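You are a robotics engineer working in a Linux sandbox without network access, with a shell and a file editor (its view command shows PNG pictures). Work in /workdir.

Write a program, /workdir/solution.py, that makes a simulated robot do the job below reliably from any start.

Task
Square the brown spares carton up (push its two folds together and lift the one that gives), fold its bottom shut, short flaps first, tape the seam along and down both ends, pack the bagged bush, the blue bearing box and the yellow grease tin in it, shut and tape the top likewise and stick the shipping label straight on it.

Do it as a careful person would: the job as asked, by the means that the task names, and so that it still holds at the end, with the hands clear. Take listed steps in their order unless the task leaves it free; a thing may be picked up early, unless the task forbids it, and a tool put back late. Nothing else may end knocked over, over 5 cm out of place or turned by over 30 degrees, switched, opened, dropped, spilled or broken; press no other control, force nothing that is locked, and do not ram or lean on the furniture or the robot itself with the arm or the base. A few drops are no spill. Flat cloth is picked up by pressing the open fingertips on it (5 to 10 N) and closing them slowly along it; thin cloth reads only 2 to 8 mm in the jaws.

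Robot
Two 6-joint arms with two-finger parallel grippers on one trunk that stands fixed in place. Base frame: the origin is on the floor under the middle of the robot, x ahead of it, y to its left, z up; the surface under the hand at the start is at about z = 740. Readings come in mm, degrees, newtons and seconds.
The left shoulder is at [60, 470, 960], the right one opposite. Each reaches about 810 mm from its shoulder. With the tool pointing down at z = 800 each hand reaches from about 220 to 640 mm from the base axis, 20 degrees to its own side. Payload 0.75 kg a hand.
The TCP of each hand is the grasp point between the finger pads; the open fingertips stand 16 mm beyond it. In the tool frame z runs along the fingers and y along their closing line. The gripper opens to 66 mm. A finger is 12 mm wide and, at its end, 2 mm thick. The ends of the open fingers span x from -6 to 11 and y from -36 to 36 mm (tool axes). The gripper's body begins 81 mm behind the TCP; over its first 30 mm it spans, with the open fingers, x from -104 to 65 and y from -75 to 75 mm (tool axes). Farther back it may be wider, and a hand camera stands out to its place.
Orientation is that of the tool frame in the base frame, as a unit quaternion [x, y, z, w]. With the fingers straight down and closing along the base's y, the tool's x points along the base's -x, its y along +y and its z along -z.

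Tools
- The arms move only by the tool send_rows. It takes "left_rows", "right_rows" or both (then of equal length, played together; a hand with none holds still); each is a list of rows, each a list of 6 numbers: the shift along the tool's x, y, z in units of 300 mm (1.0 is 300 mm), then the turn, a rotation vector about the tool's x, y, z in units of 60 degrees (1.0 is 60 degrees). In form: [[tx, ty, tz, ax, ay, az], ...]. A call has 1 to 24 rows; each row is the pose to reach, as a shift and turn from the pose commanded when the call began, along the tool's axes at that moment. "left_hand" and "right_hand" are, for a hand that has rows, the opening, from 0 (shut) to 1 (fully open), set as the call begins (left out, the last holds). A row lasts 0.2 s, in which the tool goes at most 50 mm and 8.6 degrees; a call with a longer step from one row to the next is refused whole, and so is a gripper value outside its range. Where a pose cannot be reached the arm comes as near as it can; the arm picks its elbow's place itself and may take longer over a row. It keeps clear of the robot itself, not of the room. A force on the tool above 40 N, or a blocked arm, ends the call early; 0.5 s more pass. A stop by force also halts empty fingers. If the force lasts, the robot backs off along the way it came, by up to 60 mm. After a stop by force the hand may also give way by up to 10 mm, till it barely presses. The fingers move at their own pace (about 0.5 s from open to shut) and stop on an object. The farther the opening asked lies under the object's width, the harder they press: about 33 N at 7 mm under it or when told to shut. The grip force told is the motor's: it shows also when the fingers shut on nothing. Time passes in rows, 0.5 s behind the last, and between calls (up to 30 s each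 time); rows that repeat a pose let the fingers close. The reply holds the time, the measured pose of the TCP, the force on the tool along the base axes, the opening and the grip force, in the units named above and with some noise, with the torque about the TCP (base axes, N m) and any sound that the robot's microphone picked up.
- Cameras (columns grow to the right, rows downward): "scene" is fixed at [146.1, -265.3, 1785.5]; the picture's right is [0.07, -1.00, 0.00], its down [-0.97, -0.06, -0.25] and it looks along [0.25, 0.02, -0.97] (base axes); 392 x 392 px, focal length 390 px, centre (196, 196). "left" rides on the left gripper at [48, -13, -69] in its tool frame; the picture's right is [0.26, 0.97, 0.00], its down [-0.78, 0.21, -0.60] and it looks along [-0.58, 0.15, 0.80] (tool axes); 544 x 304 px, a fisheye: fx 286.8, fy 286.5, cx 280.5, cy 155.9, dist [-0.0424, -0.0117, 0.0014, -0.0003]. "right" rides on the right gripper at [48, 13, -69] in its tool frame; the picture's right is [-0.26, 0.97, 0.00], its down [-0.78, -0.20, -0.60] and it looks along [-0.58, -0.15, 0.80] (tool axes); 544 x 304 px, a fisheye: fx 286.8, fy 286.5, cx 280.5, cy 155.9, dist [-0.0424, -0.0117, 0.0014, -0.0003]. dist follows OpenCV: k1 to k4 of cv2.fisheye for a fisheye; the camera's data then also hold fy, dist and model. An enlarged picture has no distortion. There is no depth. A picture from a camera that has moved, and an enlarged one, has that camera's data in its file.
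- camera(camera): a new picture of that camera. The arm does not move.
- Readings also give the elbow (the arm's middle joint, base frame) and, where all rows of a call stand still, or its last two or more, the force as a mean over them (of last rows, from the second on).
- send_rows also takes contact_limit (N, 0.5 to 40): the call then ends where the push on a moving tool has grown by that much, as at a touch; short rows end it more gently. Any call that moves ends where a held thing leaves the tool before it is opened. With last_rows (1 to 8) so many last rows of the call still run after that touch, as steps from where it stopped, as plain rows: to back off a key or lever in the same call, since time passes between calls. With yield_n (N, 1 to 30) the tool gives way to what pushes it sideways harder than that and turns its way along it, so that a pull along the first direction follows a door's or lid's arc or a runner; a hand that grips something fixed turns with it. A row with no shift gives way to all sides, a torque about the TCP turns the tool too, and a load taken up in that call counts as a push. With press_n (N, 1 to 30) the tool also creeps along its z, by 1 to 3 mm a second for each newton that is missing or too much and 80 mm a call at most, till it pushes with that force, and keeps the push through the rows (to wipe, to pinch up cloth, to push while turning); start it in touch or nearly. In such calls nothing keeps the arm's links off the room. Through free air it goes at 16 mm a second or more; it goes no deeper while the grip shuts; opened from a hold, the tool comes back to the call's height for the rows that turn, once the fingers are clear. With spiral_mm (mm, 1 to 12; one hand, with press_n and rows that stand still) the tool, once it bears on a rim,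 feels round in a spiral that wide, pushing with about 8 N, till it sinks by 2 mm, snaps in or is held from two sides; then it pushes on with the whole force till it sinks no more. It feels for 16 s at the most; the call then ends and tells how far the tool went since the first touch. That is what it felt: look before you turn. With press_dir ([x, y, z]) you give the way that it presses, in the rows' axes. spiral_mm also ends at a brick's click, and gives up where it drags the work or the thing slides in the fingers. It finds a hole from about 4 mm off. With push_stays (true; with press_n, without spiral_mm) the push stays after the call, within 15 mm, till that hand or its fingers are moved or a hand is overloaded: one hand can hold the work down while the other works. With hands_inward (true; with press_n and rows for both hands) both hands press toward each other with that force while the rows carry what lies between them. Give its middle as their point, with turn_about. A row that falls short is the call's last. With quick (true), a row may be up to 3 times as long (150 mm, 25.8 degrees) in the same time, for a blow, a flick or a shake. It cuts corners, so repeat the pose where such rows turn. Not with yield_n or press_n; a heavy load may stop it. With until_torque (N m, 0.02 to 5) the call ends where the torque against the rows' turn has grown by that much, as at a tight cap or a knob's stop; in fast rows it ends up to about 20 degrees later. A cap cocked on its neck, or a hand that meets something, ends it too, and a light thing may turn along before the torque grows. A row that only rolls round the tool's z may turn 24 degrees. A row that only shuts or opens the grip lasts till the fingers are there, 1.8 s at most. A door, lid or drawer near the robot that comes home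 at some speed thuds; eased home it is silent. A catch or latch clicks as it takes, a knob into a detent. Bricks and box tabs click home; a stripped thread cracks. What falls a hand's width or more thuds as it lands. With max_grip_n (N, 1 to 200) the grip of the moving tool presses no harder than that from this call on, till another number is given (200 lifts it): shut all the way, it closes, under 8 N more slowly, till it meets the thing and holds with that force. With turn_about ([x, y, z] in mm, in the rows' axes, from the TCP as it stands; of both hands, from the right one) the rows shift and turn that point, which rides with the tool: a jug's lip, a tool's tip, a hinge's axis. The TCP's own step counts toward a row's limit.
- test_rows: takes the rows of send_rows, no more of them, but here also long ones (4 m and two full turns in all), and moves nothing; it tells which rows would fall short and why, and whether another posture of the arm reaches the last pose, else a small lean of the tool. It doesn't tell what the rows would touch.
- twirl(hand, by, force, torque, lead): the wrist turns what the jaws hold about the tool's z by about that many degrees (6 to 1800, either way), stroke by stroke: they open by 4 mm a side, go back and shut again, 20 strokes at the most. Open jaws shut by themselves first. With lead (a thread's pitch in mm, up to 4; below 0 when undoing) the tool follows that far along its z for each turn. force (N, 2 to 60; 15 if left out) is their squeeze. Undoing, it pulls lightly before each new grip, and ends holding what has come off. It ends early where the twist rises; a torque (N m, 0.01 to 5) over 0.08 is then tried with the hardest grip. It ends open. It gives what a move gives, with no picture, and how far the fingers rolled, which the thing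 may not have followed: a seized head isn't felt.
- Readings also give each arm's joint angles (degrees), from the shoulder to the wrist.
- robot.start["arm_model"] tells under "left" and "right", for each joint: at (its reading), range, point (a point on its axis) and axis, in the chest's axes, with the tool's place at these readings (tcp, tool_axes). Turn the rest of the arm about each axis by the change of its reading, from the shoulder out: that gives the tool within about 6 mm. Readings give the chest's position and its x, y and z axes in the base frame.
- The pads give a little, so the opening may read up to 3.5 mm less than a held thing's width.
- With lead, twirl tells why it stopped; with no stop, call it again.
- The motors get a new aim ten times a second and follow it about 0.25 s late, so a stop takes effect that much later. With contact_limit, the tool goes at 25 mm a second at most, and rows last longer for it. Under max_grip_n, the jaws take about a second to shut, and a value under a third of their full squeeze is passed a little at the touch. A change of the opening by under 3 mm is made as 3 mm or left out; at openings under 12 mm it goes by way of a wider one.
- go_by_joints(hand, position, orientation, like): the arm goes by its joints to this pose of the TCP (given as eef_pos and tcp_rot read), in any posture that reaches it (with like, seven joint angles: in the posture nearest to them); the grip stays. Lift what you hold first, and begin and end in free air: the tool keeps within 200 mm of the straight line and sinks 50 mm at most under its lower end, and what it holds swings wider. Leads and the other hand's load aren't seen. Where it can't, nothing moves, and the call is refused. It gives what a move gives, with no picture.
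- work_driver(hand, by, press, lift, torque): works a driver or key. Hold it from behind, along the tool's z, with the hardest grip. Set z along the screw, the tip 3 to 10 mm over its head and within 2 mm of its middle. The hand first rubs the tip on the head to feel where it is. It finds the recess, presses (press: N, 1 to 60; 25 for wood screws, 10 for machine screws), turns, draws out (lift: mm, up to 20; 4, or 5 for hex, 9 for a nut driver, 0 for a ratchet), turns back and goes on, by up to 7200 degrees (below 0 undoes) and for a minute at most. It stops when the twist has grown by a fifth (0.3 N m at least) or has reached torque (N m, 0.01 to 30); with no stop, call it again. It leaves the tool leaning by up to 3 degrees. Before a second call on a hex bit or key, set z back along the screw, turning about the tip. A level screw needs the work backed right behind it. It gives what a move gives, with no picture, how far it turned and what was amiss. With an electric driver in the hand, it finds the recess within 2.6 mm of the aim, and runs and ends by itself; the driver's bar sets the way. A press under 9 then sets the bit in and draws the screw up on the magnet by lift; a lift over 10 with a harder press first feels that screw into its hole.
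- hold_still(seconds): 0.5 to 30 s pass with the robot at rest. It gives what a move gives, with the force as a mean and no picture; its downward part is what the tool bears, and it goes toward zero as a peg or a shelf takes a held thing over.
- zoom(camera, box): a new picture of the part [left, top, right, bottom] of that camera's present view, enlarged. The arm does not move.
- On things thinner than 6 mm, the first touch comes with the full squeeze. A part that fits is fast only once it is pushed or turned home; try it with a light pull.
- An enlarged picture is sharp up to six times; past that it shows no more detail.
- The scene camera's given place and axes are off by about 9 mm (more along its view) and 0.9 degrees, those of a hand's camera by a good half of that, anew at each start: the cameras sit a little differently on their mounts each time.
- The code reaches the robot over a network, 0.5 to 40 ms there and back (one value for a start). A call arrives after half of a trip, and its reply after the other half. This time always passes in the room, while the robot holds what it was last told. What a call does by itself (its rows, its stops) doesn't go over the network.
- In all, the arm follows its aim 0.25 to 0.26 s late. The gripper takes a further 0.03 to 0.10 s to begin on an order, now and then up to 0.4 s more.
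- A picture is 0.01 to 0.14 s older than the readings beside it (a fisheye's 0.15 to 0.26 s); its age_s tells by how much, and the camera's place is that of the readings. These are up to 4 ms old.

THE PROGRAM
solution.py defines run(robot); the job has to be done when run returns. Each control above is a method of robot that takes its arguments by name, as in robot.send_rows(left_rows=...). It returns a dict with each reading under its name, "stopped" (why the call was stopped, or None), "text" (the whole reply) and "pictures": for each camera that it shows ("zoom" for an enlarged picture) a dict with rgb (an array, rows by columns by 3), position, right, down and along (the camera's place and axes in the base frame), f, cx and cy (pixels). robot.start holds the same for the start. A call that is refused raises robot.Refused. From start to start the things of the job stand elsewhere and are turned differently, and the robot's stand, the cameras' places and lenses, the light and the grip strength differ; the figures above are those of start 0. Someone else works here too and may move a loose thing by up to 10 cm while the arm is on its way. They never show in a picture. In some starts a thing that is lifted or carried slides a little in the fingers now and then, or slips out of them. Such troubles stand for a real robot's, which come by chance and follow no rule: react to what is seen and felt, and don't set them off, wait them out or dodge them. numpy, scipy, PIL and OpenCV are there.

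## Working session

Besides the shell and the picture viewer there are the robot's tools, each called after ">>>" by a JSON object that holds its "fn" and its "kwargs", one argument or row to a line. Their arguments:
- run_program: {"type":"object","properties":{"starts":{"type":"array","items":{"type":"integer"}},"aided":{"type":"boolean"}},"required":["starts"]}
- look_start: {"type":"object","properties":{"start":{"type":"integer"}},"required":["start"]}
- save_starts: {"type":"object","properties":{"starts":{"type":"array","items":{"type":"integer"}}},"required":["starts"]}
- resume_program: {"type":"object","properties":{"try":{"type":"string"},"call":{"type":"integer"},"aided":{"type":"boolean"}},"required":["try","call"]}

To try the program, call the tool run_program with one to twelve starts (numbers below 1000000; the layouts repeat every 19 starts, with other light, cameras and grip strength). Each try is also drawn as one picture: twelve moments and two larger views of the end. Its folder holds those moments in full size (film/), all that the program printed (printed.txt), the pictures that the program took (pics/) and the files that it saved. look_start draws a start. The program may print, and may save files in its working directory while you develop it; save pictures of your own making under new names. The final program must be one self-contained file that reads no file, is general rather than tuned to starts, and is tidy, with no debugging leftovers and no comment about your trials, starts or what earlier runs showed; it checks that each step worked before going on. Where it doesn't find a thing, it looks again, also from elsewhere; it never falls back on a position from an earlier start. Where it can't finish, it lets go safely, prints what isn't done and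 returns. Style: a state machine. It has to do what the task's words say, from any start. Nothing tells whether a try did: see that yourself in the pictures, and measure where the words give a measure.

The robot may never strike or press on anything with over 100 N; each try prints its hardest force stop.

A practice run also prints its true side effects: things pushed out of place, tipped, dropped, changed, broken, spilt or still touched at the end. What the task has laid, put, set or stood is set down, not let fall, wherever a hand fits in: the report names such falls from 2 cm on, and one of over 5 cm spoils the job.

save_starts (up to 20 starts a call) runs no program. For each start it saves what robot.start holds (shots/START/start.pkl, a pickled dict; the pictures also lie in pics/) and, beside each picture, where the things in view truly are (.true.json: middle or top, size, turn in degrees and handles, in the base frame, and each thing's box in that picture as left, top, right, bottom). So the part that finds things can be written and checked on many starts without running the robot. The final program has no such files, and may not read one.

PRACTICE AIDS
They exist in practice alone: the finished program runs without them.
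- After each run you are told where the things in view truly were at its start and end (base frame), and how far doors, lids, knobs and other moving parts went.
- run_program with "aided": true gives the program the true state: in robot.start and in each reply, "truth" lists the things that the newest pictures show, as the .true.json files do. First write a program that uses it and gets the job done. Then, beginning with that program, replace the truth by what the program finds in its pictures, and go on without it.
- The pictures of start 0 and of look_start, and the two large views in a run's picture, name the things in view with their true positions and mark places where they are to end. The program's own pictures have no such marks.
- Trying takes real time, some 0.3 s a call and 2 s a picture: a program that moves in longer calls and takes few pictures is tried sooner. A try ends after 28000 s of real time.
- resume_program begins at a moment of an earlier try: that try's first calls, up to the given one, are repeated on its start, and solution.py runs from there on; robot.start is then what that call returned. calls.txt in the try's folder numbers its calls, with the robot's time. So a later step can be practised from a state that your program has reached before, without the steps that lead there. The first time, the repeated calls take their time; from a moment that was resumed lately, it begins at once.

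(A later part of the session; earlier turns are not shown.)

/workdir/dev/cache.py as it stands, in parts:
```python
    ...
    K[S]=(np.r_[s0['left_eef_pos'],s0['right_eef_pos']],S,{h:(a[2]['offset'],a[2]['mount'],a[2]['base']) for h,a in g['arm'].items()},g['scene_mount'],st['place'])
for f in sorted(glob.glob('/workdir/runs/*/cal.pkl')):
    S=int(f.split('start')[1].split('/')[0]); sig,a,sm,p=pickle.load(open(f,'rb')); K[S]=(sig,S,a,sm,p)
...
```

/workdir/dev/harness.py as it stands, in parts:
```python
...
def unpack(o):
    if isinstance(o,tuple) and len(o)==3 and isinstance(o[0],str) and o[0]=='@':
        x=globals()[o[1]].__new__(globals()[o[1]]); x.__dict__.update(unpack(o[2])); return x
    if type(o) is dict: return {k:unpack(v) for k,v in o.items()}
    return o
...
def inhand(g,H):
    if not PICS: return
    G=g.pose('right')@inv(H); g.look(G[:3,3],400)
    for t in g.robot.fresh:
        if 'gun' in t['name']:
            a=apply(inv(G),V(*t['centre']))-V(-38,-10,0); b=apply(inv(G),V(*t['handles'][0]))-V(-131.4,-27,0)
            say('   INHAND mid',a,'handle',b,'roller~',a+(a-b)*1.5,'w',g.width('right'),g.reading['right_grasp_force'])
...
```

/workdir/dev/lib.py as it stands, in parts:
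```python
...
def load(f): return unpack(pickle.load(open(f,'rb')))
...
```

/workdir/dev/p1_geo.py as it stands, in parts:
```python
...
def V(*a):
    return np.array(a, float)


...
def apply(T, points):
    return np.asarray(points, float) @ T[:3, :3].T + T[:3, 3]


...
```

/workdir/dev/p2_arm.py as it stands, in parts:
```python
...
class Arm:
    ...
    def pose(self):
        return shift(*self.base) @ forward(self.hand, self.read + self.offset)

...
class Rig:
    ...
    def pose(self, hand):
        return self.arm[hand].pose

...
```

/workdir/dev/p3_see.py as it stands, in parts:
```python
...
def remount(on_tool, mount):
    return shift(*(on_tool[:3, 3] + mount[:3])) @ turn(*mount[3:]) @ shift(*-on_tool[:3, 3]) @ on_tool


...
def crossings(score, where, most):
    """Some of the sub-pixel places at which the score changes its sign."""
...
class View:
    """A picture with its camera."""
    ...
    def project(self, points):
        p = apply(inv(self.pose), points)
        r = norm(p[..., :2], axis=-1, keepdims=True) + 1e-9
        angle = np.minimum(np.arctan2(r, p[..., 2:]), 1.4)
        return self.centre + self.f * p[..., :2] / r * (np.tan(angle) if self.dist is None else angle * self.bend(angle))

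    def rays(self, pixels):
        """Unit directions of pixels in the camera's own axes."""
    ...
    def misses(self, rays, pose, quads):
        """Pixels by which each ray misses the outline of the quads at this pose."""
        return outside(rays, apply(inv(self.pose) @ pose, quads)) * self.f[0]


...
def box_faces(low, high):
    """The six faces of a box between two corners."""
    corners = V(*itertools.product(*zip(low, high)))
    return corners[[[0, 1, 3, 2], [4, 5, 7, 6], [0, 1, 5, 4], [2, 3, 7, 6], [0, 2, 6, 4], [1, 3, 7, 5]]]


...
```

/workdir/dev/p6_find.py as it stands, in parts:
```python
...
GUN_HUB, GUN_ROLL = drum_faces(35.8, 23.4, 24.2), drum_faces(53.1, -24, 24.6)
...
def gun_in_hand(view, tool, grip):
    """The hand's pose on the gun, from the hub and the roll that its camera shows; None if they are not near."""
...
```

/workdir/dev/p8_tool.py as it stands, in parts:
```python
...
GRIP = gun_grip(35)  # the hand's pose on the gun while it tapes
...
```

```bash
cd /workdir; sed -n 130,215p dev/p3_see.py; cat dev/p5_cal.py
```

```text
    labels, count = ndimage.label(mask)
    return [labels == i + 1 for i in np.argsort(-np.bincount(labels.ravel())[1:])[:8]]


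def rectangle(points):
    """Middle, size and turn (within 45 degrees) of the least rectangle round points in a plane."""
    middle, size, yaw = cv2.minAreaRect(points[:, :2].astype(np.float32))
    return V(*middle), V(*size)[::1 if abs(wrap(yaw, 180)) <= 45 else -1], wrap(yaw, 90)


def outside(rays, quads):
    """Angle by which each ray from the origin misses the union of the quads; below 0 inside."""
    normals = np.cross(quads, np.roll(quads, -1, 1))
    normals /= norm(normals, axis=2, keepdims=True) + 1e-12
    middle = quads.mean(1)
    middle /= norm(middle, axis=1, keepdims=True)
    normals *= -np.sign(np.einsum('qed,qd->qe', normals, middle))[..., None]
    by_edges = (rays @ normals.reshape(-1, 3).T).reshape(len(rays), len(quads), 4).max(2)
    spread = np.arccos(np.einsum('qed,qd->qe', quads / norm(quads, axis=2, keepdims=True), middle).min(1).clip(-1, 1))
    return np.maximum(by_edges, np.arccos((rays @ middle.T).clip(-1, 1)) - spread).min(1)


def slopes(function, x, step=1e-3):
    value = function(x)
    return value, np.column_stack([(function(x + d) - value) / step for d in step * np.eye(len(x))])


def robust_fit(misses, spread, widest=16.0):
    """Parameters of about this spread that make most misses (px) vanish; their covariance; the share that fits."""
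    x, spread = np.zeros(len(spread)), np.asarray(spread, float)
    for scale in np.geomspace(widest, 0.5, 6):
        for _ in range(6):
            e, J = slopes(lambda v: misses(v * spread), x)
            weight = 60 / max(len(e), 1) / (scale ** 2 + e ** 2)
            H = J.T @ (J * weight[:, None]) + np.eye(len(x))
            change = np.linalg.solve(H, J.T @ (weight * e) + x)
            x = x - change
            if np.abs(J @ change).max(initial=0) < 0.15 * scale:
                break
    return x * spread, inv(H) * np.outer(spread, spread), np.sum(np.abs(e) < 1.2) / max(len(e), 1)


# ---------------------------------------------------------------- the carton's shape

LENGTH, WIDTH, CARD, FLAP = 240.0, 170.0, 3.7, 86.0
HALF_HEIGHT = (46.8, 50.8)  # of the short and of the long walls
END, BACK = LENGTH / 2 + CARD, WIDTH / 2 + CARD  # from the middle to the outer face of a short and of a long wall
OPEN_END, SHUT_END = HALF_HEIGHT[1] + FLAP, HALF_HEIGHT[1] + CARD  # from the middle to an open and to a shut end
TALL, LOW = OPEN_END + SHUT_END, 2 * SHUT_END  # the height of the shut upper end over open and over shut flaps
OPEN = (0,) * 4  # the folds of an open end's flaps


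def panels(angle=90.0, top=(0, 0, 0, 0), bottom=(0, 0, 0, 0)):
    """Both faces of all walls and flaps: x runs along the seam, z to the top; sides left, back, right, front."""
    across = WIDTH * V(-cos(angle), sin(angle), 0)
    corners = [X * LENGTH / 2 * i + across / 2 * j for i, j in ((1, -1), (1, 1), (-1, 1), (-1, -1))]
    quads = []
    for side in range(4):
        a, b = corners[side], corners[(side + 1) % 4]
        along = unit(b - a)
        out, up = V(along[1], -along[0], 0), Z * HALF_HEIGHT[side % 2]
        for face in (0, CARD):
            quads.append(np.array([a - up, b - up, b + up, a + up]) + out * face)
            for end, fold in ((1, top[side]), (-1, bottom[side])):
                hinge = end * up + out * CARD / 2 + (out * cos(fold) + end * Z * sin(fold)) * (face - CARD / 2)
                p, q, reach = a + 3 * along + hinge, b - 3 * along + hinge, FLAP * (end * Z * cos(fold) - out * sin(fold))
                quads.append([p, q, q + reach, p + reach])
    return np.array(quads)


def lying(x, y, yaw, angle):
    """Pose of the carton that lies on its front wall, whose middle is at x, y; yaw is the way to its top."""
    return shift(x, y, TABLE + CARD) @ turn(z=yaw) @ facing((0, 0, 0), X, Z) @ shift(*V(-cos(angle), sin(angle), 0) * WIDTH / 2)


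def box_faces(low, high):
    """The six faces of a box between two corners."""
    corners = V(*itertools.product(*zip(low, high)))
    return corners[[[0, 1, 3, 2], [4, 5, 7, 6], [0, 1, 5, 4], [2, 3, 7, 6], [0, 2, 6, 4], [1, 3, 7, 5]]]


def drum_faces(radius, low, high):
    """Faces that cover an upright cylinder: overlapping strips across its ends, and its sides."""
    strips = [apply(turn(z=a), box_faces((-radius, -radius * 0.134, low), (radius, radius * 0.134, high))[[0, 1, 4, 5]])
              for a in range(0, 180, 15)]
    return np.vstack(strips)


# ---------------------------------------------------------------- calibration on the flat carton

FLAT = 2.0  # the flat carton's corner angle
FINGER = V([8, 33, 16], [-2, 33, 16], [-13, 33, -24], [18, 50, -24])  # outline of an open finger's end


def flat_carton(view):
    """Where the flat carton lies in a picture from above: x, y and yaw as in lying(); None if it is not seen."""
    points = grid(shift(400, -250, TABLE + 9), 700, 1200, 3)
    card = opened(view.at(points, 'card') > 0.5)
    parts = patches(grown(card, 5))
    if not parts or parts[0].sum() < 3000:
        return None
    middle, size, yaw = rectangle(points[card & parts[0]])
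    hidden = (V(2 * (FLAP + HALF_HEIGHT[1]), LENGTH + WIDTH) - size) / 2
    rays, shape, fits = view.card_outline(), panels(FLAT), []
    for sides in itertools.product(*((1, -1) if h > 8 else (0,) for h in hidden)):
        guess = V(*middle + turn(z=yaw)[:2, :2] @ (hidden * sides + V(0, WIDTH / 2)), yaw)
        change, _, share = robust_fit(lambda v: view.misses(rays, lying(*guess + v, FLAT), shape), (10, 10, 3))
        inner = grid(shift(*(guess + change)[:2], TABLE + 9) @ turn(z=yaw) @ shift(y=-WIDTH / 2), 250, 380, 10)
        fits.append((share - 3 * view.at(inner, 'mat').mean(), guess + change))
    score, place = max(fits, key=lambda fit: fit[0])
    return place if score > 0.4 else None


def camera_by_carton(view, carton):
    """The camera's pose that explains the flat carton's outline, and its covariance; None if none does."""
    rays, quads = view.card_outline(), apply(carton, panels(FLAT))
    change, cover, share = robust_fit(lambda v: outside(rays, apply(inv(view.pose @ small(v)), quads)) * view.f[0],
                                      (25, 25, 25, 4, 4, 4), 30)
    return (view.pose @ small(change), cover) if share > 0.65 and len(rays) > 150 else None


def fingertip_rays(views):
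    """Rays to the middle of each open fingertip, from pictures that show them against changing things."""
    view = views[0]
    level = cv2.GaussianBlur(np.percentile([v.rgb.max(2) for v in views], 75, axis=0).astype(np.float32), (0, 0), 0.6)
    low, high = cv2.erode(level, np.ones((5, 5))), cv2.dilate(level, np.ones((5, 5)))
    rays = view.rays(crossings(level - (low + high) / 2, (high > 1.7 * low) & (high > low + 30), 9000))
    found = []
    for side in (1, -1):
        quad = apply(inv(view.on_tool), FINGER * V(1, side, 1))
        change = np.zeros(3)
        for cone, widest in ((11, 12), (6, 2)):
            near = rays[rays @ unit(quad[:2].mean(0) + change) > cos(cone)]
            step, _, share = robust_fit(lambda v: outside(near, quad[None] + change + v) * view.f[0], (4, 4, 2), widest)
            change = change + step
        if share > 0.6:
            found.append((FINGER[:2].mean(0) * V(1, side, 1), unit(quad[:2].mean(0) + change)))
    return found


def adjust(rig, place, scene, sights, tips):
    """Fit the arms' errors, the cameras' mounts and the carton's place to all that was seen."""
    arm_spread = [1.5, 1, 1, 4, 3, 3, 3, 3, 3, 0.35, 0.35, 0.35, 4, 4, 3]
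    spread = V(*arm_spread, *arm_spread, 12, 12, 15, 1, 1, 1, 30, 30, 3)
    whiten = {}
    for hand in HANDS:
        for i, (view, _, cover) in enumerate(sights[hand]):
            play = slopes(lambda d: local(view.pose, forward(hand, view.joints + d) @ view.on_tool), np.zeros(6))[1]
            whiten[hand, i] = inv(np.linalg.cholesky(cover + 0.04 * play @ play.T + np.diag([1, 1, 1, .01, .01, .01])))
    seat = View(rig.scene_given).pose

    def misses(v):
        x = v * spread
        moved = lying(*place + x[36:], FLAT) @ inv(lying(*place, FLAT))
        out = [v, np.linalg.solve(np.linalg.cholesky(scene[2]),
                                  local(moved @ scene[1], seat @ small(x[30:36]) @ inv(seat) @ scene[0]))]
        for hand, errors in zip(HANDS, x[:30].reshape(2, -1)):
            offset, mount, base = np.split(errors, [6, 12])
            for i, (view, seen, _) in enumerate(sights[hand]):
                lens = remount(view.on_tool, mount)
                expected = shift(*base) @ forward(hand, view.joints + offset) @ lens
                out.append(whiten[hand, i] @ local(moved @ seen, expected))
            out += [(unit(apply(inv(remount(LENS[hand], mount)), point)) - ray) / 0.005 for point, ray in tips[hand]]
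        return np.concatenate(out)

    fit = least_squares(misses, np.zeros(len(spread)), loss='soft_l1', f_scale=2, ftol=1e-3)
    say('   cost', round(fit.cost), place + fit.x[36:] * spread[36:])  # DEV
    x = fit.x * spread
    for hand, errors in zip(HANDS, x[:30].reshape(2, -1)):
        rig.arm[hand].offset, rig.arm[hand].mount, rig.arm[hand].base = np.split(errors, [6, 12])
    rig.scene_mount = x[30:36]


def viewpoints(arm, target, blocks, count=7):
    """Widely different postures in which the hand's camera sees the target."""
    chance, found = np.random.default_rng(0), []
    for _ in range(2000):
        lean, side, roll, distance = chance.uniform([0, 0, -130, 280], [65, 360, 130, 520])
        T = aimed(arm.hand, turn(lean * cos(side), lean * sin(side)) @ turn(z=roll) @ DOWN, target, distance)
        q = arm.solve(T, room=8)
        if q is not None and T[2, :3] @ SIGHT[arm.hand] < -0.5 and q[4] > 15 and T[2, 3] > 910 and 250 < T[0, 3] < 500:
            wrist = links(arm.hand, q)[2][:3, 3]
            if wrist[2] > 1030 and wrist[0] > 200 and gap(hull(arm, q, 66), blocks) > 50:
                found.append((distance, q))
    found = [q for _, q in sorted(found, key=lambda entry: entry[0])[:35]]
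    chosen = found[:1]
    while 0 < len(chosen) < min(count, len(found)):
        chosen.append(max(found, key=lambda p: min(norm((p - q) * V(2, 2, 2, 1, 1, 0.5)) for q in chosen)))
    return sorted(chosen, key=lambda q: q[5])


def calibrate(rig, place, blocks):
    """Learn how the arms and cameras truly sit, from the flat carton that lies at this place."""
    carton = lying(*place, FLAT)
    view = rig.look(carton[:3, 3], 600)
    scene = camera_by_carton(view, carton)
    expect(scene, 'the carton does not look flat')
    sights, tips = {}, {}
    for hand in HANDS:
        views = []
        for q in viewpoints(rig.arm[hand], carton[:3, 3], blocks):
            travel(rig, hand, q, blocks)
            rig.grip({hand: 66}, 1)
            views.append(rig.see(hand))
        travel(rig, hand, parked(rig.arm[hand]), blocks)
        fits = [camera_by_carton(v, carton) for v in views]
        sights[hand] = [(v, *fit) for v, fit in zip(views, fits) if fit]
        expect(len(sights[hand]) >= 5, f'the {hand} camera did not make out the carton')
        tips[hand] = fingertip_rays(views)
    again = outside(rig.look(carton[:3, 3], 600).card_outline(), apply(inv(scene[0]) @ carton, panels(FLAT)))
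    expect(np.mean(np.abs(again) < 0.002) > 0.6, 'the carton was moved')
    adjust(rig, place, (view.pose, *scene), sights, tips)
    say('CAL', [(len(sights[h]), len(tips[h])) for h in HANDS], *[np.r_[a.offset, a.base, a.mount[:3]] for a in rig.arm.values()])  # DEV
```

```bash
cd /workdir; cat > tmp/mkset.py <<'E'
exec(open('/workdir/dev/lib.py').read())
import re
S=[]
for d in sorted(glob.glob('/workdir/runs/07[0-9]*')+glob.glob('/workdir/runs/091*')):
    if not os.path.exists(d+'/log.txt'): continue
    L=open(d+'/log.txt').read(); k=0
    for m in re.finditer(r'== tape #(\d+)',L):
        c=int(m.group(1)); f=f'{d}/v{c+2}r.pkl'; ck=f'{d}/ck_{c}_tape.pkl'
        if not os.path.exists(f): continue
        k+=1
        if k>3: break
        v=load(f)
        cks=[ck] if os.path.exists(ck) else glob.glob(d+'/ck_*.pkl')[-1:]
        raw=pickle.load(open(cks[0],'rb'))[1]
        try: job=unpack(raw); mount=job.rig.arm['right'].mount
        except Exception as e: print(d,e); continue
        tool=v.pose@inv(remount(v.on_tool,mount))
        t=None
        for g in (f,f'{d}/v{c+3}z.pkl'):
            if os.path.exists(g):
                for x in getattr(load(g),'truth',[]):
                    if 'gun' in x['name']: t=x
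        if t is None: print('no truth',d,c); continue
        S.append((d[-12:],c,v.__dict__,tool,mount,V(*t['centre']),V(*t['handles'][0]),t))
print(len(S)); print(S[-1][-1])
for s in S: s[2].pop('image',0); s[2].pop('masks',0)
pickle.dump(S,open('/workdir/tmp/inhand.pkl','wb'))
for s in S: print(s[0],s[1],s[4],end=' | ')
E
python3 tmp/mkset.py
```

```text
61
{'name': 'red tape gun', 'centre': [473.0, -398.0, 1117.0], 'size': [307.0, 125.0, 58.0], 'yaw': 28.0, 'tilt': 96, 'foot_top_z': [961.0, 1273.0], 'handles': [[456.0, -387.0, 1210.0]]}
s/070_start0 184 [ 0.8  3.9 -3.7  0.   0.3 -0.1] | s/070_start0 408 [ 0.8  3.9 -3.7  0.   0.3 -0.1] | s/070_start0 475 [ 0.8  3.9 -3.7  0.   0.3 -0.1] | /070_start13 182 [ 1.9  2.2 -1.3  0.3 -0.3 -0. ] | /070_start13 351 [ 1.9  2.2 -1.3  0.3 -0.3 -0. ] | s/070_start3 176 [-1.2  2.4  1.   0.  -0.9  0.2] | s/070_start5 183 [-3.7 -1.5  6.1  0.2  0.   0. ] | s/070_start5 429 [-3.7 -1.5  6.1  0.2  0.   0. ] | s/070_start7 202 [-0.7 -1.8 -1.6  0.5  0.1  0.1] | s/070_start7 416 [-0.7 -1.8 -1.6  0.5  0.1  0.1] | s/073_start1 233 [-1.2 -0.2 -0.4 -0.7 -0.3  0.1] | /073_start11 192 [-5.2  0.2  4.1  0.1 -0.   0.1] | /073_start11 425 [-5.2  0.2  4.1  0.1 -0.   0.1] | /073_start16 230 [ 4.8  4.8 -2.4  0.3 -0.2 -0.1] | /073_start17 217 [0.3 7.4 0.7 0.2 0.1 0.1] | /073_start17 462 [0.3 7.4 0.7 0.2 0.1 0.1] | s/073_start2 230 [-6.2  2.1  1.  -0.1  0.1 -0.1] | s/073_start4 213 [-1.6  1.3  0.  -0.6 -0.1  0.1] | s/073_start4 494 [-1.6  1.3  0.  -0.6 -0.1  0.1] | s/073_start4 583 [-1.6  1.3  0.  -0.6 -0.1  0.1] | s/073_start6 193 [-6.6  1.9 -2.2  0.1 -0.2  0.1] | s/073_start6 282 [-6.6  1.9 -2.2  0.1 -0.2  0.1] | s/073_start6 531 [-6.6  1.9 -2.2  0.1 -0.2  0.1] | s/073_start8 263 [ 6.9  3.4 -6.1  0.8 -0.  -0. ] | s/073_start9 185 [ 0.6 -0.5 -5.5  0.1 -0.2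  0.1] | s/073_start9 459 [ 0.6 -0.5 -5.5  0.1 -0.2  0.1] | s/073_start9 537 [ 0.6 -0.5 -5.5  0.1 -0.2  0.1] | s/074_start8 265 [ 6.9  3.4 -6.1  0.8 -0.  -0. ] | /075_start20 209 [-2.8  2.2  3.2 -0.1  0.   0. ] | /075_start20 538 [-2.8  2.2  3.2 -0.1  0.   0. ] | /075_start21 235 [ 2.3  0.3 -9.  -0.2  0.3 -0. ] | /075_start21 481 [ 2.3  0.3 -9.  -0.2  0.3 -0. ] | /075_start22 185 [-1.7  3.6  0.   0.3  0.3 -0. ] | /075_start22 452 [-1.7  3.6  0.   0.3  0.3 -0. ] | /075_start22 531 [-1.7  3.6  0.   0.3  0.3 -0. ] | /075_start29 231 [-2.3  2.9  4.4  0.4  0.3 -0.1] | /075_start29 357 [-2.3  2.9  4.4  0.4  0.3 -0.1] | /075_start30 191 [ 0.9  1.  -4.1  0.7  0.5  0. ] | /075_start31 215 [ 1.3 -0.9 -2.8  0.3 -0.2  0.1] | /075_start32 176 [-1.6 -1.5 -0.6  0.2  0.2  0.1] | /075_start32 443 [-1.6 -1.5 -0.6  0.2  0.2  0.1] | /075_start32 550 [-1.6 -1.5 -0.6  0.2  0.2  0.1] | /075_start36 294 [ 6.  -2.9 -3.7  0.5 -0.2  0.1] | /075_start36 567 [ 6.  -2.9 -3.7  0.5 -0.2  0.1] | /075_start36 675 [ 6.  -2.9 -3.7  0.5 -0.2  0.1] | /075_start37 235 [-1.4  0.1 -0.7 -0.2 -0.1  0.1] | 091_start130 233 [ 2.8  1.1 -9.2 -0.3 -0.4  0. ] | 091_start130 495 [ 2.8  1.1 -9.2 -0.3 -0.4  0. ] | 091_start135 249 [-7.8 -0.7  8.1  0.3 -0.3 -0. ] | 091_start135 339 [-7.8 -0.7  8.1  0.3 -0.3 -0. ] | 091_start135 364 [-7.8 -0.7  8.1  0.3 -0.3 -0. ] | /091_start26 198 [-2.1 -1.7 -1.8  0.3 -0.   0.1] | /091_start26 478 [-2.1 -1.7 -1.8  0.3 -0.   0.1] | /091_start26 603 [-2.1 -1.7 -1.8  0.3 -0.   0.1] | /091_start29 273 [-2.5  3.   4.3  0.4  0.4 -0.1] | /091_start30 189 [ 1.   1.  -4.1  0.7  0.5  0. ] | /091_start30 441 [ 1.   1.  -4.1  0.7  0.5  0. ] | /091_start34 298 [-7.  -6.4  0.2  0.4 -0.5 -0.1] | /091_start34 325 [-7.  -6.4  0.2  0.4 -0.5 -0.1] | /091_start34 352 [-7.  -6.4  0.2  0.4 -0.5 -0.1] | /091_start37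 301 [-1.5  0.1 -0.7 -0.2 -0.1  0.1] | 
```

```bash
cd /workdir; cat > tmp/ih.py <<'E'
exec(open('/workdir/dev/lib.py').read())
S=pickle.load(open('/workdir/tmp/inhand.pkl','rb'))
def view_of(s):
    v=View.__new__(View); v.__dict__.update(s[2]); return v
def err(s,grip):
    G=s[3]@inv(grip); a=apply(inv(G),s[5])-V(-38,-10,0); b=apply(inv(G),s[6])-V(-131.4,-27,0)
    return a,b,a+(a-b)*1.5
def draw(s,grip,rays=(),shapes=None,pose=None):
    v=view_of(s); im=cv2.resize(v.rgb[:,:,::-1],None,fx=1.5,fy=1.5); im=np.clip(im.astype(float)*1.4,0,255).astype(np.uint8)
    yy,xx=np.mgrid[0:304:1.,0:544:1.]; R=v.rays(np.dstack([xx,yy]).reshape(-1,2)+.5)
    for sh,col in shapes or ((GUN_HUB,(0,255,0)),(GUN_ROLL,(255,255,0)),(box_faces((-189, -37.5, -14), (-61.3, -16.5, 13.5)),(255,0,255))):
        m=v.misses(R,s[3]@inv(grip) if pose is None else pose,sh).reshape(304,544)
        for p in crossings(m,np.abs(m)<5,5000): im[min(int(p[1]*1.5),455),min(int(p[0]*1.5),815)]=col
    for r in rays:
        for p in v.project(apply(v.pose,r*100)): cv2.circle(im,(int(p[0]*1.5),int(p[1]*1.5)),1,(0,255,255),-1)
    cv2.putText(im,'%s %d'%s[:2],(5,440),0,0.6,(255,0,255),2)
    return im
E
python3 - <<'E'
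exec(open('/workdir/tmp/ih.py').read())
pick=[s for s in S if (s[0][-5:],s[1]) in (('rt135',249),('art34',298),('art30',189),('rt130',233))]
ims=[draw(s,GRIP) for s in pick]
cv2.imwrite('/workdir/tmp/a.png',np.vstack([np.hstack(ims[i:i+2]) for i in (0,2)]))
for s in pick: print(s[:2],*err(s,GRIP))
E
```

```text
('091_start130', 233) [ 6.1  2.8 -3. ] [ 6.5  2.4 -1.3] [ 5.6  3.2 -5.6]
('091_start135', 249) [  4.2  -0.8 -11.6] [ 6.3 -0.7  8.5] [  1.1  -1.1 -41.7]
('/091_start30', 189) [ 3.8  6.1 -3.9] [ 4.1  5.9 -2.7] [ 3.3  6.4 -5.7]
('/091_start34', 298) [ 6.4  1.4 -5.5] [ 8.6  1.6 14.9] [  3.1   1.2 -36.1]
```

View /workdir/tmp/a.png

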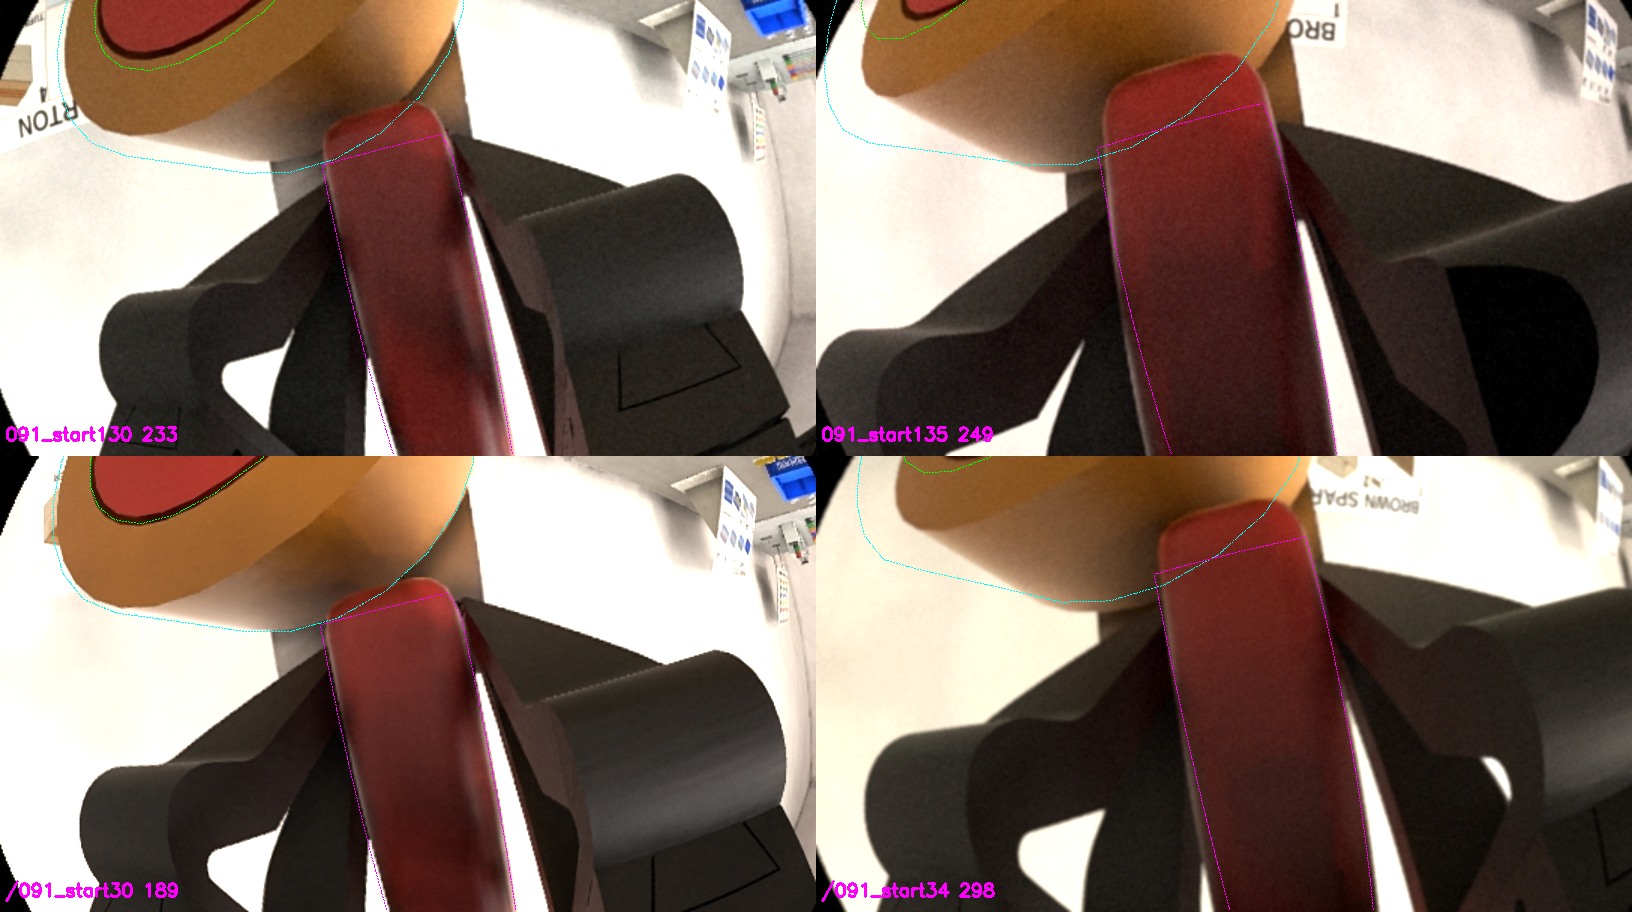

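```bash
cd /workdir; python3 - <<'E'
exec(open('/workdir/tmp/ih.py').read())
import re
for s in S:
    a,b,r=err(s,GRIP); sw=np.degrees(np.arctan2(b[2]-a[2],93.4))
    d=glob.glob('/workdir/runs/*'+s[0].lstrip('s/').lstrip('/'))[0]; L=open(d+'/log.txt').read()
    i=L.index('== tape #%d '%s[1]); at=re.findall(r'#\d+ at r p (\[.*?\]) e (\[.*?\]) F (\[.*?\])',L[:i])[-1]; g=re.findall(r'   gun \d+ (\(.*?\))',L[:i])
    seen=gun_in_hand(view_of(s),s[3],GRIP)
    print(s[0][-11:],s[1],'sw %.0f'%sw,'z@tcp %.0f'%(a[2]+(b[2]-a[2])*.36),'x %.0f'%a[0],'mnt',s[4][:3].round(),*at,g[-1:] ,'fit',None if seen is None else err(s,seen)[2].round())
E
```

```text
/070_start0 184 sw -0 z@tcp 2 x 3 mnt [ 1.  4. -4.] [ 409 -631  759] [ 0.3 -1.   1.5] [-4  2 10] [] fit [1. 4. 4.]
/070_start0 408 sw 2 z@tcp -32 x 2 mnt [ 1.  4. -4.] [ 408 -630  759] [-1.4 -1.5  1.2] [-5  2  9] [] fit None
/070_start0 475 sw 1 z@tcp 2 x 5 mnt [ 1.  4. -4.] [ 425 -636  759] [-1.6 -2.   1.3] [-4  2 10] [] fit [4. 6. 2.]
070_start13 182 sw 4 z@tcp -2 x 2 mnt [ 2.  2. -1.] [ 367 -588  759] [ 0.6 -3.   1.2] [-4  1  8] [] fit [ 3.  9. -3.]
070_start13 351 sw 21 z@tcp -35 x -5 mnt [ 2.  2. -1.] [ 540 -525  760] [-1.8 -0.9  2. ] [-4  0  6] [] fit None
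/070_start3 176 sw 13 z@tcp 2 x 2 mnt [-1.  2.  1.] [ 418 -538  758] [ 0.4 -1.3 -0.1] [-4  0  5] [] fit [2. 7. 1.]
/070_start5 183 sw 5 z@tcp 5 x 2 mnt [-4. -1.  6.] [ 422 -639  758] [-1.  -0.9  0.2] [-4  1  3] [] fit [-0. -0.  4.]
/070_start5 429 sw 13 z@tcp 4 x 3 mnt [-4. -1.  6.] [ 422 -640  758] [-0.9 -1.1  0. ] [-4  1  5] [] fit [1. 4. 3.]
/070_start7 202 sw 1 z@tcp -0 x 0 mnt [-1. -2. -2.] [ 420 -590  759] [ 0.6 -0.2  0.6] [-2  1  6] [] fit [ 1. -0.  2.]
/070_start7 416 sw 3 z@tcp 1 x 1 mnt [-1. -2. -2.] [ 422 -593  759] [ 0.3 -2.2  0.9] [0 1 0] [] fit [4. 2. 3.]
/073_start1 233 sw 13 z@tcp -0 x 5 mnt [-1. -0. -0.] [ 401 -664  758] [-1.3 -1.1  0.1] [-2  1  2] [] fit [ 2.  7. -3.]
073_start11 192 sw 1 z@tcp -5 x 0 mnt [-5.  0.  4.] [ 447 -587  759] [-1.  -0.5  0.6] [-4  1  5] [] fit [ 2.  8. -4.]
073_start11 425 sw 2 z@tcp -6 x 2 mnt [-5.  0.  4.] [ 451 -585  758] [-2.2 -0.3  0.2] [-5  1  5] [] fit [ 4.  8. -7.]
073_start16 230 sw 0 z@tcp -3 x 0 mnt [ 5.  5. -2.] [ 438 -655  759] [ 1.3 -0.6  1.1] [-4  1  7] [] fit [ 1.  0. -2.]
073_start17 217 sw 5 z@tcp 5 x 4 mnt [0. 7. 1.] [ 405 -622  759] [ 0.3 -1.1  1. ] [-5  1  8] [] fit [ 1. -1.  5.]
073_start17 462 sw 1 z@tcp 5 x 6 mnt [0. 7. 1.] [ 408 -623  759] [-1.2 -1.3  0.9] [-4  2  8] [] fit [6. 6. 7.]
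/073_start2 230 sw 0 z@tcp -3 x 1 mnt [-6.  2.  1.] [ 355 -657  758] [-1.8  0.1 -0. ] [-4  3  6] [] fit [3. 7. 5.]
/073_start4 213 sw 2 z@tcp -7 x 2 mnt [-2.  1.  0.] [ 416 -554  757] [-0.6 -2.4 -0.8] [-1  1  1] [] fit [ 1. -0. -8.]
/073_start4 494 sw 2 z@tcp -6 x 4 mnt [-2.  1.  0.] [ 421 -560  757] [-1.8 -2.  -1.2] [-2  1  1] [] fit [ 4.  3. -3.]
/073_start4 583 sw 2 z@tcp -6 x 2 mnt [-2.  1.  0.] [ 425 -563  758] [-1.  -0.8 -0.4] [-1  1  1] [] fit [ 1.  1. -9.]
/073_start6 193 sw 0 z@tcp -1 x 4 mnt [-7.  2. -2.] [ 364 -639  758] [-1.7 -1.4  0.1] [-4  1  7] [] fit [ 7.  9. 10.]
/073_start6 282 sw 2 z@tcp -2 x 5 mnt [-7.  2. -2.] [ 368 -640  757] [-1.6 -1.1 -0.6] [-6  3 12] [] fit [6. 7. 5.]
/073_start6 531 sw 2 z@tcp -2 x 4 mnt [-7.  2. -2.] [ 374 -640  758] [-1.4 -1.3  0.1] [-4  2  8] [] fit [ 4.  6. -1.]
/073_start8 263 sw 12 z@tcp 2 x 5 mnt [ 7.  3. -6.] [ 421 -705  757] [-1.5 -0.1 -0.7] [-1  1  1] [] fit [-0.  1.  3.]
/073_start9 185 sw 9 z@tcp 4 x 5 mnt [ 1. -1. -5.] [ 322 -620  760] [-0.6 -2.4  2.2] [-6  3 15] [] fit [0. 7. 5.]
/073_start9 459 sw 3 z@tcp -27 x -2 mnt [ 1. -1. -5.] [ 333 -616  760] [-0.2  1.2  2. ] [-6  2 10] [] fit None
/073_start9 537 sw 1 z@tcp 3 x 2 mnt [ 1. -1. -5.] [ 335 -619  760] [-1.  -2.2  1.9] [-5  1 14] [] fit [ 5. 10.  6.]
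/074_start8 265 sw 12 z@tcp 3 x 7 mnt [ 7.  3. -6.] [ 420 -706  758] [-2.8 -0.8 -0.2] [-1  2  1] ['(400, -520, 960)'] fit [ 1.  3. -3.]
075_start20 209 sw -1 z@tcp -2 x 0 mnt [-3.  2.  3.] [ 401 -665  758] [-1.3 -0.3 -0.4] [-3  2  3] ['(340, -580, 1030)'] fit [ 2.  2. -0.]
075_start20 538 sw -0 z@tcp -2 x -0 mnt [-3.  2.  3.] [ 402 -667  757] [-0.7 -0.5 -0.7] [-4  1  4] ['(340, -580, 1030)'] fit [ 2.  1. -1.]
075_start21 235 sw -0 z@tcp -3 x 5 mnt [ 2.  0. -9.] [ 356 -658  759] [-0.5  0.6  1.3] [-6  3 14] ['(340, -580, 1100)'] fit [ 3.  2. -3.]
075_start21 481 sw 1 z@tcp -4 x 5 mnt [ 2.  0. -9.] [ 361 -664  759] [ 0.2 -1.6  1.4] [-7  3 15] ['(340, -580, 1100)'] fit [ 2.  2. -4.]
075_start22 185 sw 7 z@tcp 4 x 1 mnt [-2.  4.  0.] [ 422 -536  758] [0.7 0.3 0.4] [-3  0  1] ['(400, -580, 960)'] fit [1. 4. 5.]
075_start22 452 sw 3 z@tcp 3 x 1 mnt [-2.  4.  0.] [ 421 -534  757] [-1.9 -1.5 -0.9] [-3  0  2] ['(400, -580, 960)'] fit [1. 7. 3.]
075_start22 531 sw -0 z@tcp 3 x 1 mnt [-2.  4.  0.] [ 540 -540  758] [-1.2 -1.3 -0.1] [-3  1  3] ['(340, -580, 960)'] fit [5. 8. 8.]
075_start29 231 sw -0 z@tcp -4 x 1 mnt [-2.  3.  4.] [ 461 -688  757] [-2.9  1.4 -0.8] [-2  1  2] ['(340, -580, 960)'] fit [ 0.  2. -4.]
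075_start29 357 sw 1 z@tcp -3 x 1 mnt [-2.  3.  4.] [ 465 -689  757] [-0.2  0.1 -0.9] [-4  2  4] ['(340, -580, 960)'] fit [ 2.  0. -4.]
075_start30 191 sw -0 z@tcp -4 x 3 mnt [ 1.  1. -4.] [ 447 -589  759] [-1.9 -1.2  0.7] [-4  0  6] ['(340, -580, 1030)'] fit [ 2. 10. -2.]
075_start31 215 sw 5 z@tcp -7 x 8 mnt [ 1. -1. -3.] [ 356 -722  761] [ 1.  -3.   3.2] [-5  2 14] ['(340, -580, 960)'] fit [ 6.  4. -7.]
075_start32 176 sw 3 z@tcp -4 x 5 mnt [-2. -1. -1.] [ 365 -589  759] [ 0.5 -1.4  1.4] [-5  1 11] ['(340, -580, 960)'] fit [ 5. 12. -3.]
075_start32 443 sw 7 z@tcp -5 x 4 mnt [-2. -1. -1.] [ 368 -586  759] [-0.9 -0.5  0.8] [-5  0  8] ['(340, -580, 960)'] fit [ 3. 11. -6.]
075_start32 550 sw 1 z@tcp -5 x 3 mnt [-2. -1. -1.] [ 375 -585  759] [-0.8 -2.1  1.2] [-5  2  9] ['(340, -580, 960)'] fit [ 2.  8. -6.]
075_start36 294 sw 2 z@tcp 4 x 7 mnt [ 6. -3. -4.] [ 356 -739  760] [-2.2 -1.2  1.9] [-5  4 14] ['(400, -580, 960)'] fit [1. 3. 4.]
075_start36 567 sw 1 z@tcp 5 x 4 mnt [ 6. -3. -4.] [ 367 -748  760] [ 1.3 -1.8  2.2] [-5  4 12] ['(400, -580, 960)'] fit [4. 9. 9.]
075_start36 675 sw 1 z@tcp 4 x 5 mnt [ 6. -3. -4.] [ 375 -746  760] [-1.6  0.4  1.5] [-4  3  9] ['(400, -580, 960)'] fit [3. 8. 4.]
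075_start37 235 sw 1 z@tcp 4 x 3 mnt [-1.  0. -1.] [ 359 -619  758] [-0.7 -0.2 -0. ] [-4  2 10] ['(340, -580, 960)'] fit [ 3. -1.  4.]
91_start130 233 sw 1 z@tcp -2 x 6 mnt [ 3.  1. -9.] [ 435 -657  759] [-1.4 -3.   0.9] [-5  1 10] ['(340, -520, 960)'] fit [ 2.  5. -1.]
91_start130 495 sw 1 z@tcp -3 x 5 mnt [ 3.  1. -9.] [ 439 -654  760] [-1.5 -1.2  1.5] [-4  1 10] ['(340, -520, 960)'] fit [ 5.  2. -3.]
91_start135 249 sw 12 z@tcp -4 x 4 mnt [-8. -1.  8.] [ 358 -660  758] [-1.4 -1.  -0.3] [-4  3  6] ['(340, -580, 960)'] fit [3. 1. 0.]
91_start135 339 sw 13 z@tcp -5 x 8 mnt [-8. -1.  8.] [ 356 -659  757] [-2.  -1.6 -0.9] [-4  3  9] ['(340, -580, 1100)'] fit None
91_start135 364 sw 12 z@tcp -4 x 4 mnt [-8. -1.  8.] [ 362 -653  758] [-1.1  1.4 -0.2] [-4  2  8] ['(340, -580, 1100)'] fit [ 2.  4. -3.]
091_start26 198 sw -0 z@tcp -3 x 2 mnt [-2. -2. -2.] [ 416 -593  759] [-0.8 -0.1  1.1] [0 0 1] ['(340, -580, 960)'] fit [ 4.  0. -1.]
091_start26 478 sw 1 z@tcp -2 x 4 mnt [-2. -2. -2.] [ 419 -599  759] [-0.7 -3.2  0.9] [-4  1  8] ['(340, -580, 960)'] fit [ 4.  7. -5.]
091_start26 603 sw 1 z@tcp -2 x 3 mnt [-2. -2. -2.] [ 422 -598  759] [ 0.3 -1.6  0.7] [-5  1  7] ['(340, -580, 960)'] fit [6. 5. 4.]
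091_start29 273 sw 1 z@tcp -4 x 1 mnt [-2.  3.  4.] [ 462 -686  758] [-1.8  3.7 -0.3] [-2  1  2] ['(340, -580, 960)'] fit [ 2.  3. -1.]
091_start30 189 sw 1 z@tcp -3 x 4 mnt [ 1.  1. -4.] [ 449 -588  759] [-0.  -0.7  1.3] [-5  2  7] ['(340, -580, 1030)'] fit [ 3.  7. -2.]
091_start30 441 sw 0 z@tcp -5 x 4 mnt [ 1.  1. -4.] [ 452 -586  759] [-1.6 -1.   0.9] [-5  0  6] ['(340, -580, 1030)'] fit [ 5.  6. -2.]
091_start34 298 sw 12 z@tcp 2 x 6 mnt [-7. -6.  0.] [ 382 -601  760] [ 1.1 -3.8  2.3] [-5  1 11] ['(340, -580, 960)'] fit None
091_start34 325 sw 13 z@tcp 2 x 5 mnt [-7. -6.  0.] [ 387 -598  760] [ 0.3 -2.3  2.2] [-5  1 11] ['(340, -580, 960)'] fit None
091_start34 352 sw 13 z@tcp 2 x 3 mnt [-7. -6.  0.] [ 395 -598  761] [ 1.9 -5.2  2.9] [-4 -1  5] ['(340, -580, 960)'] fit None
091_start37 301 sw 5 z@tcp 4 x 6 mnt [-1.  0. -1.] [ 362 -625  758] [-1.  -0.6 -0. ] [-4  2  8] ['(340, -580, 1100)'] fit [2. 5. 3.]
```

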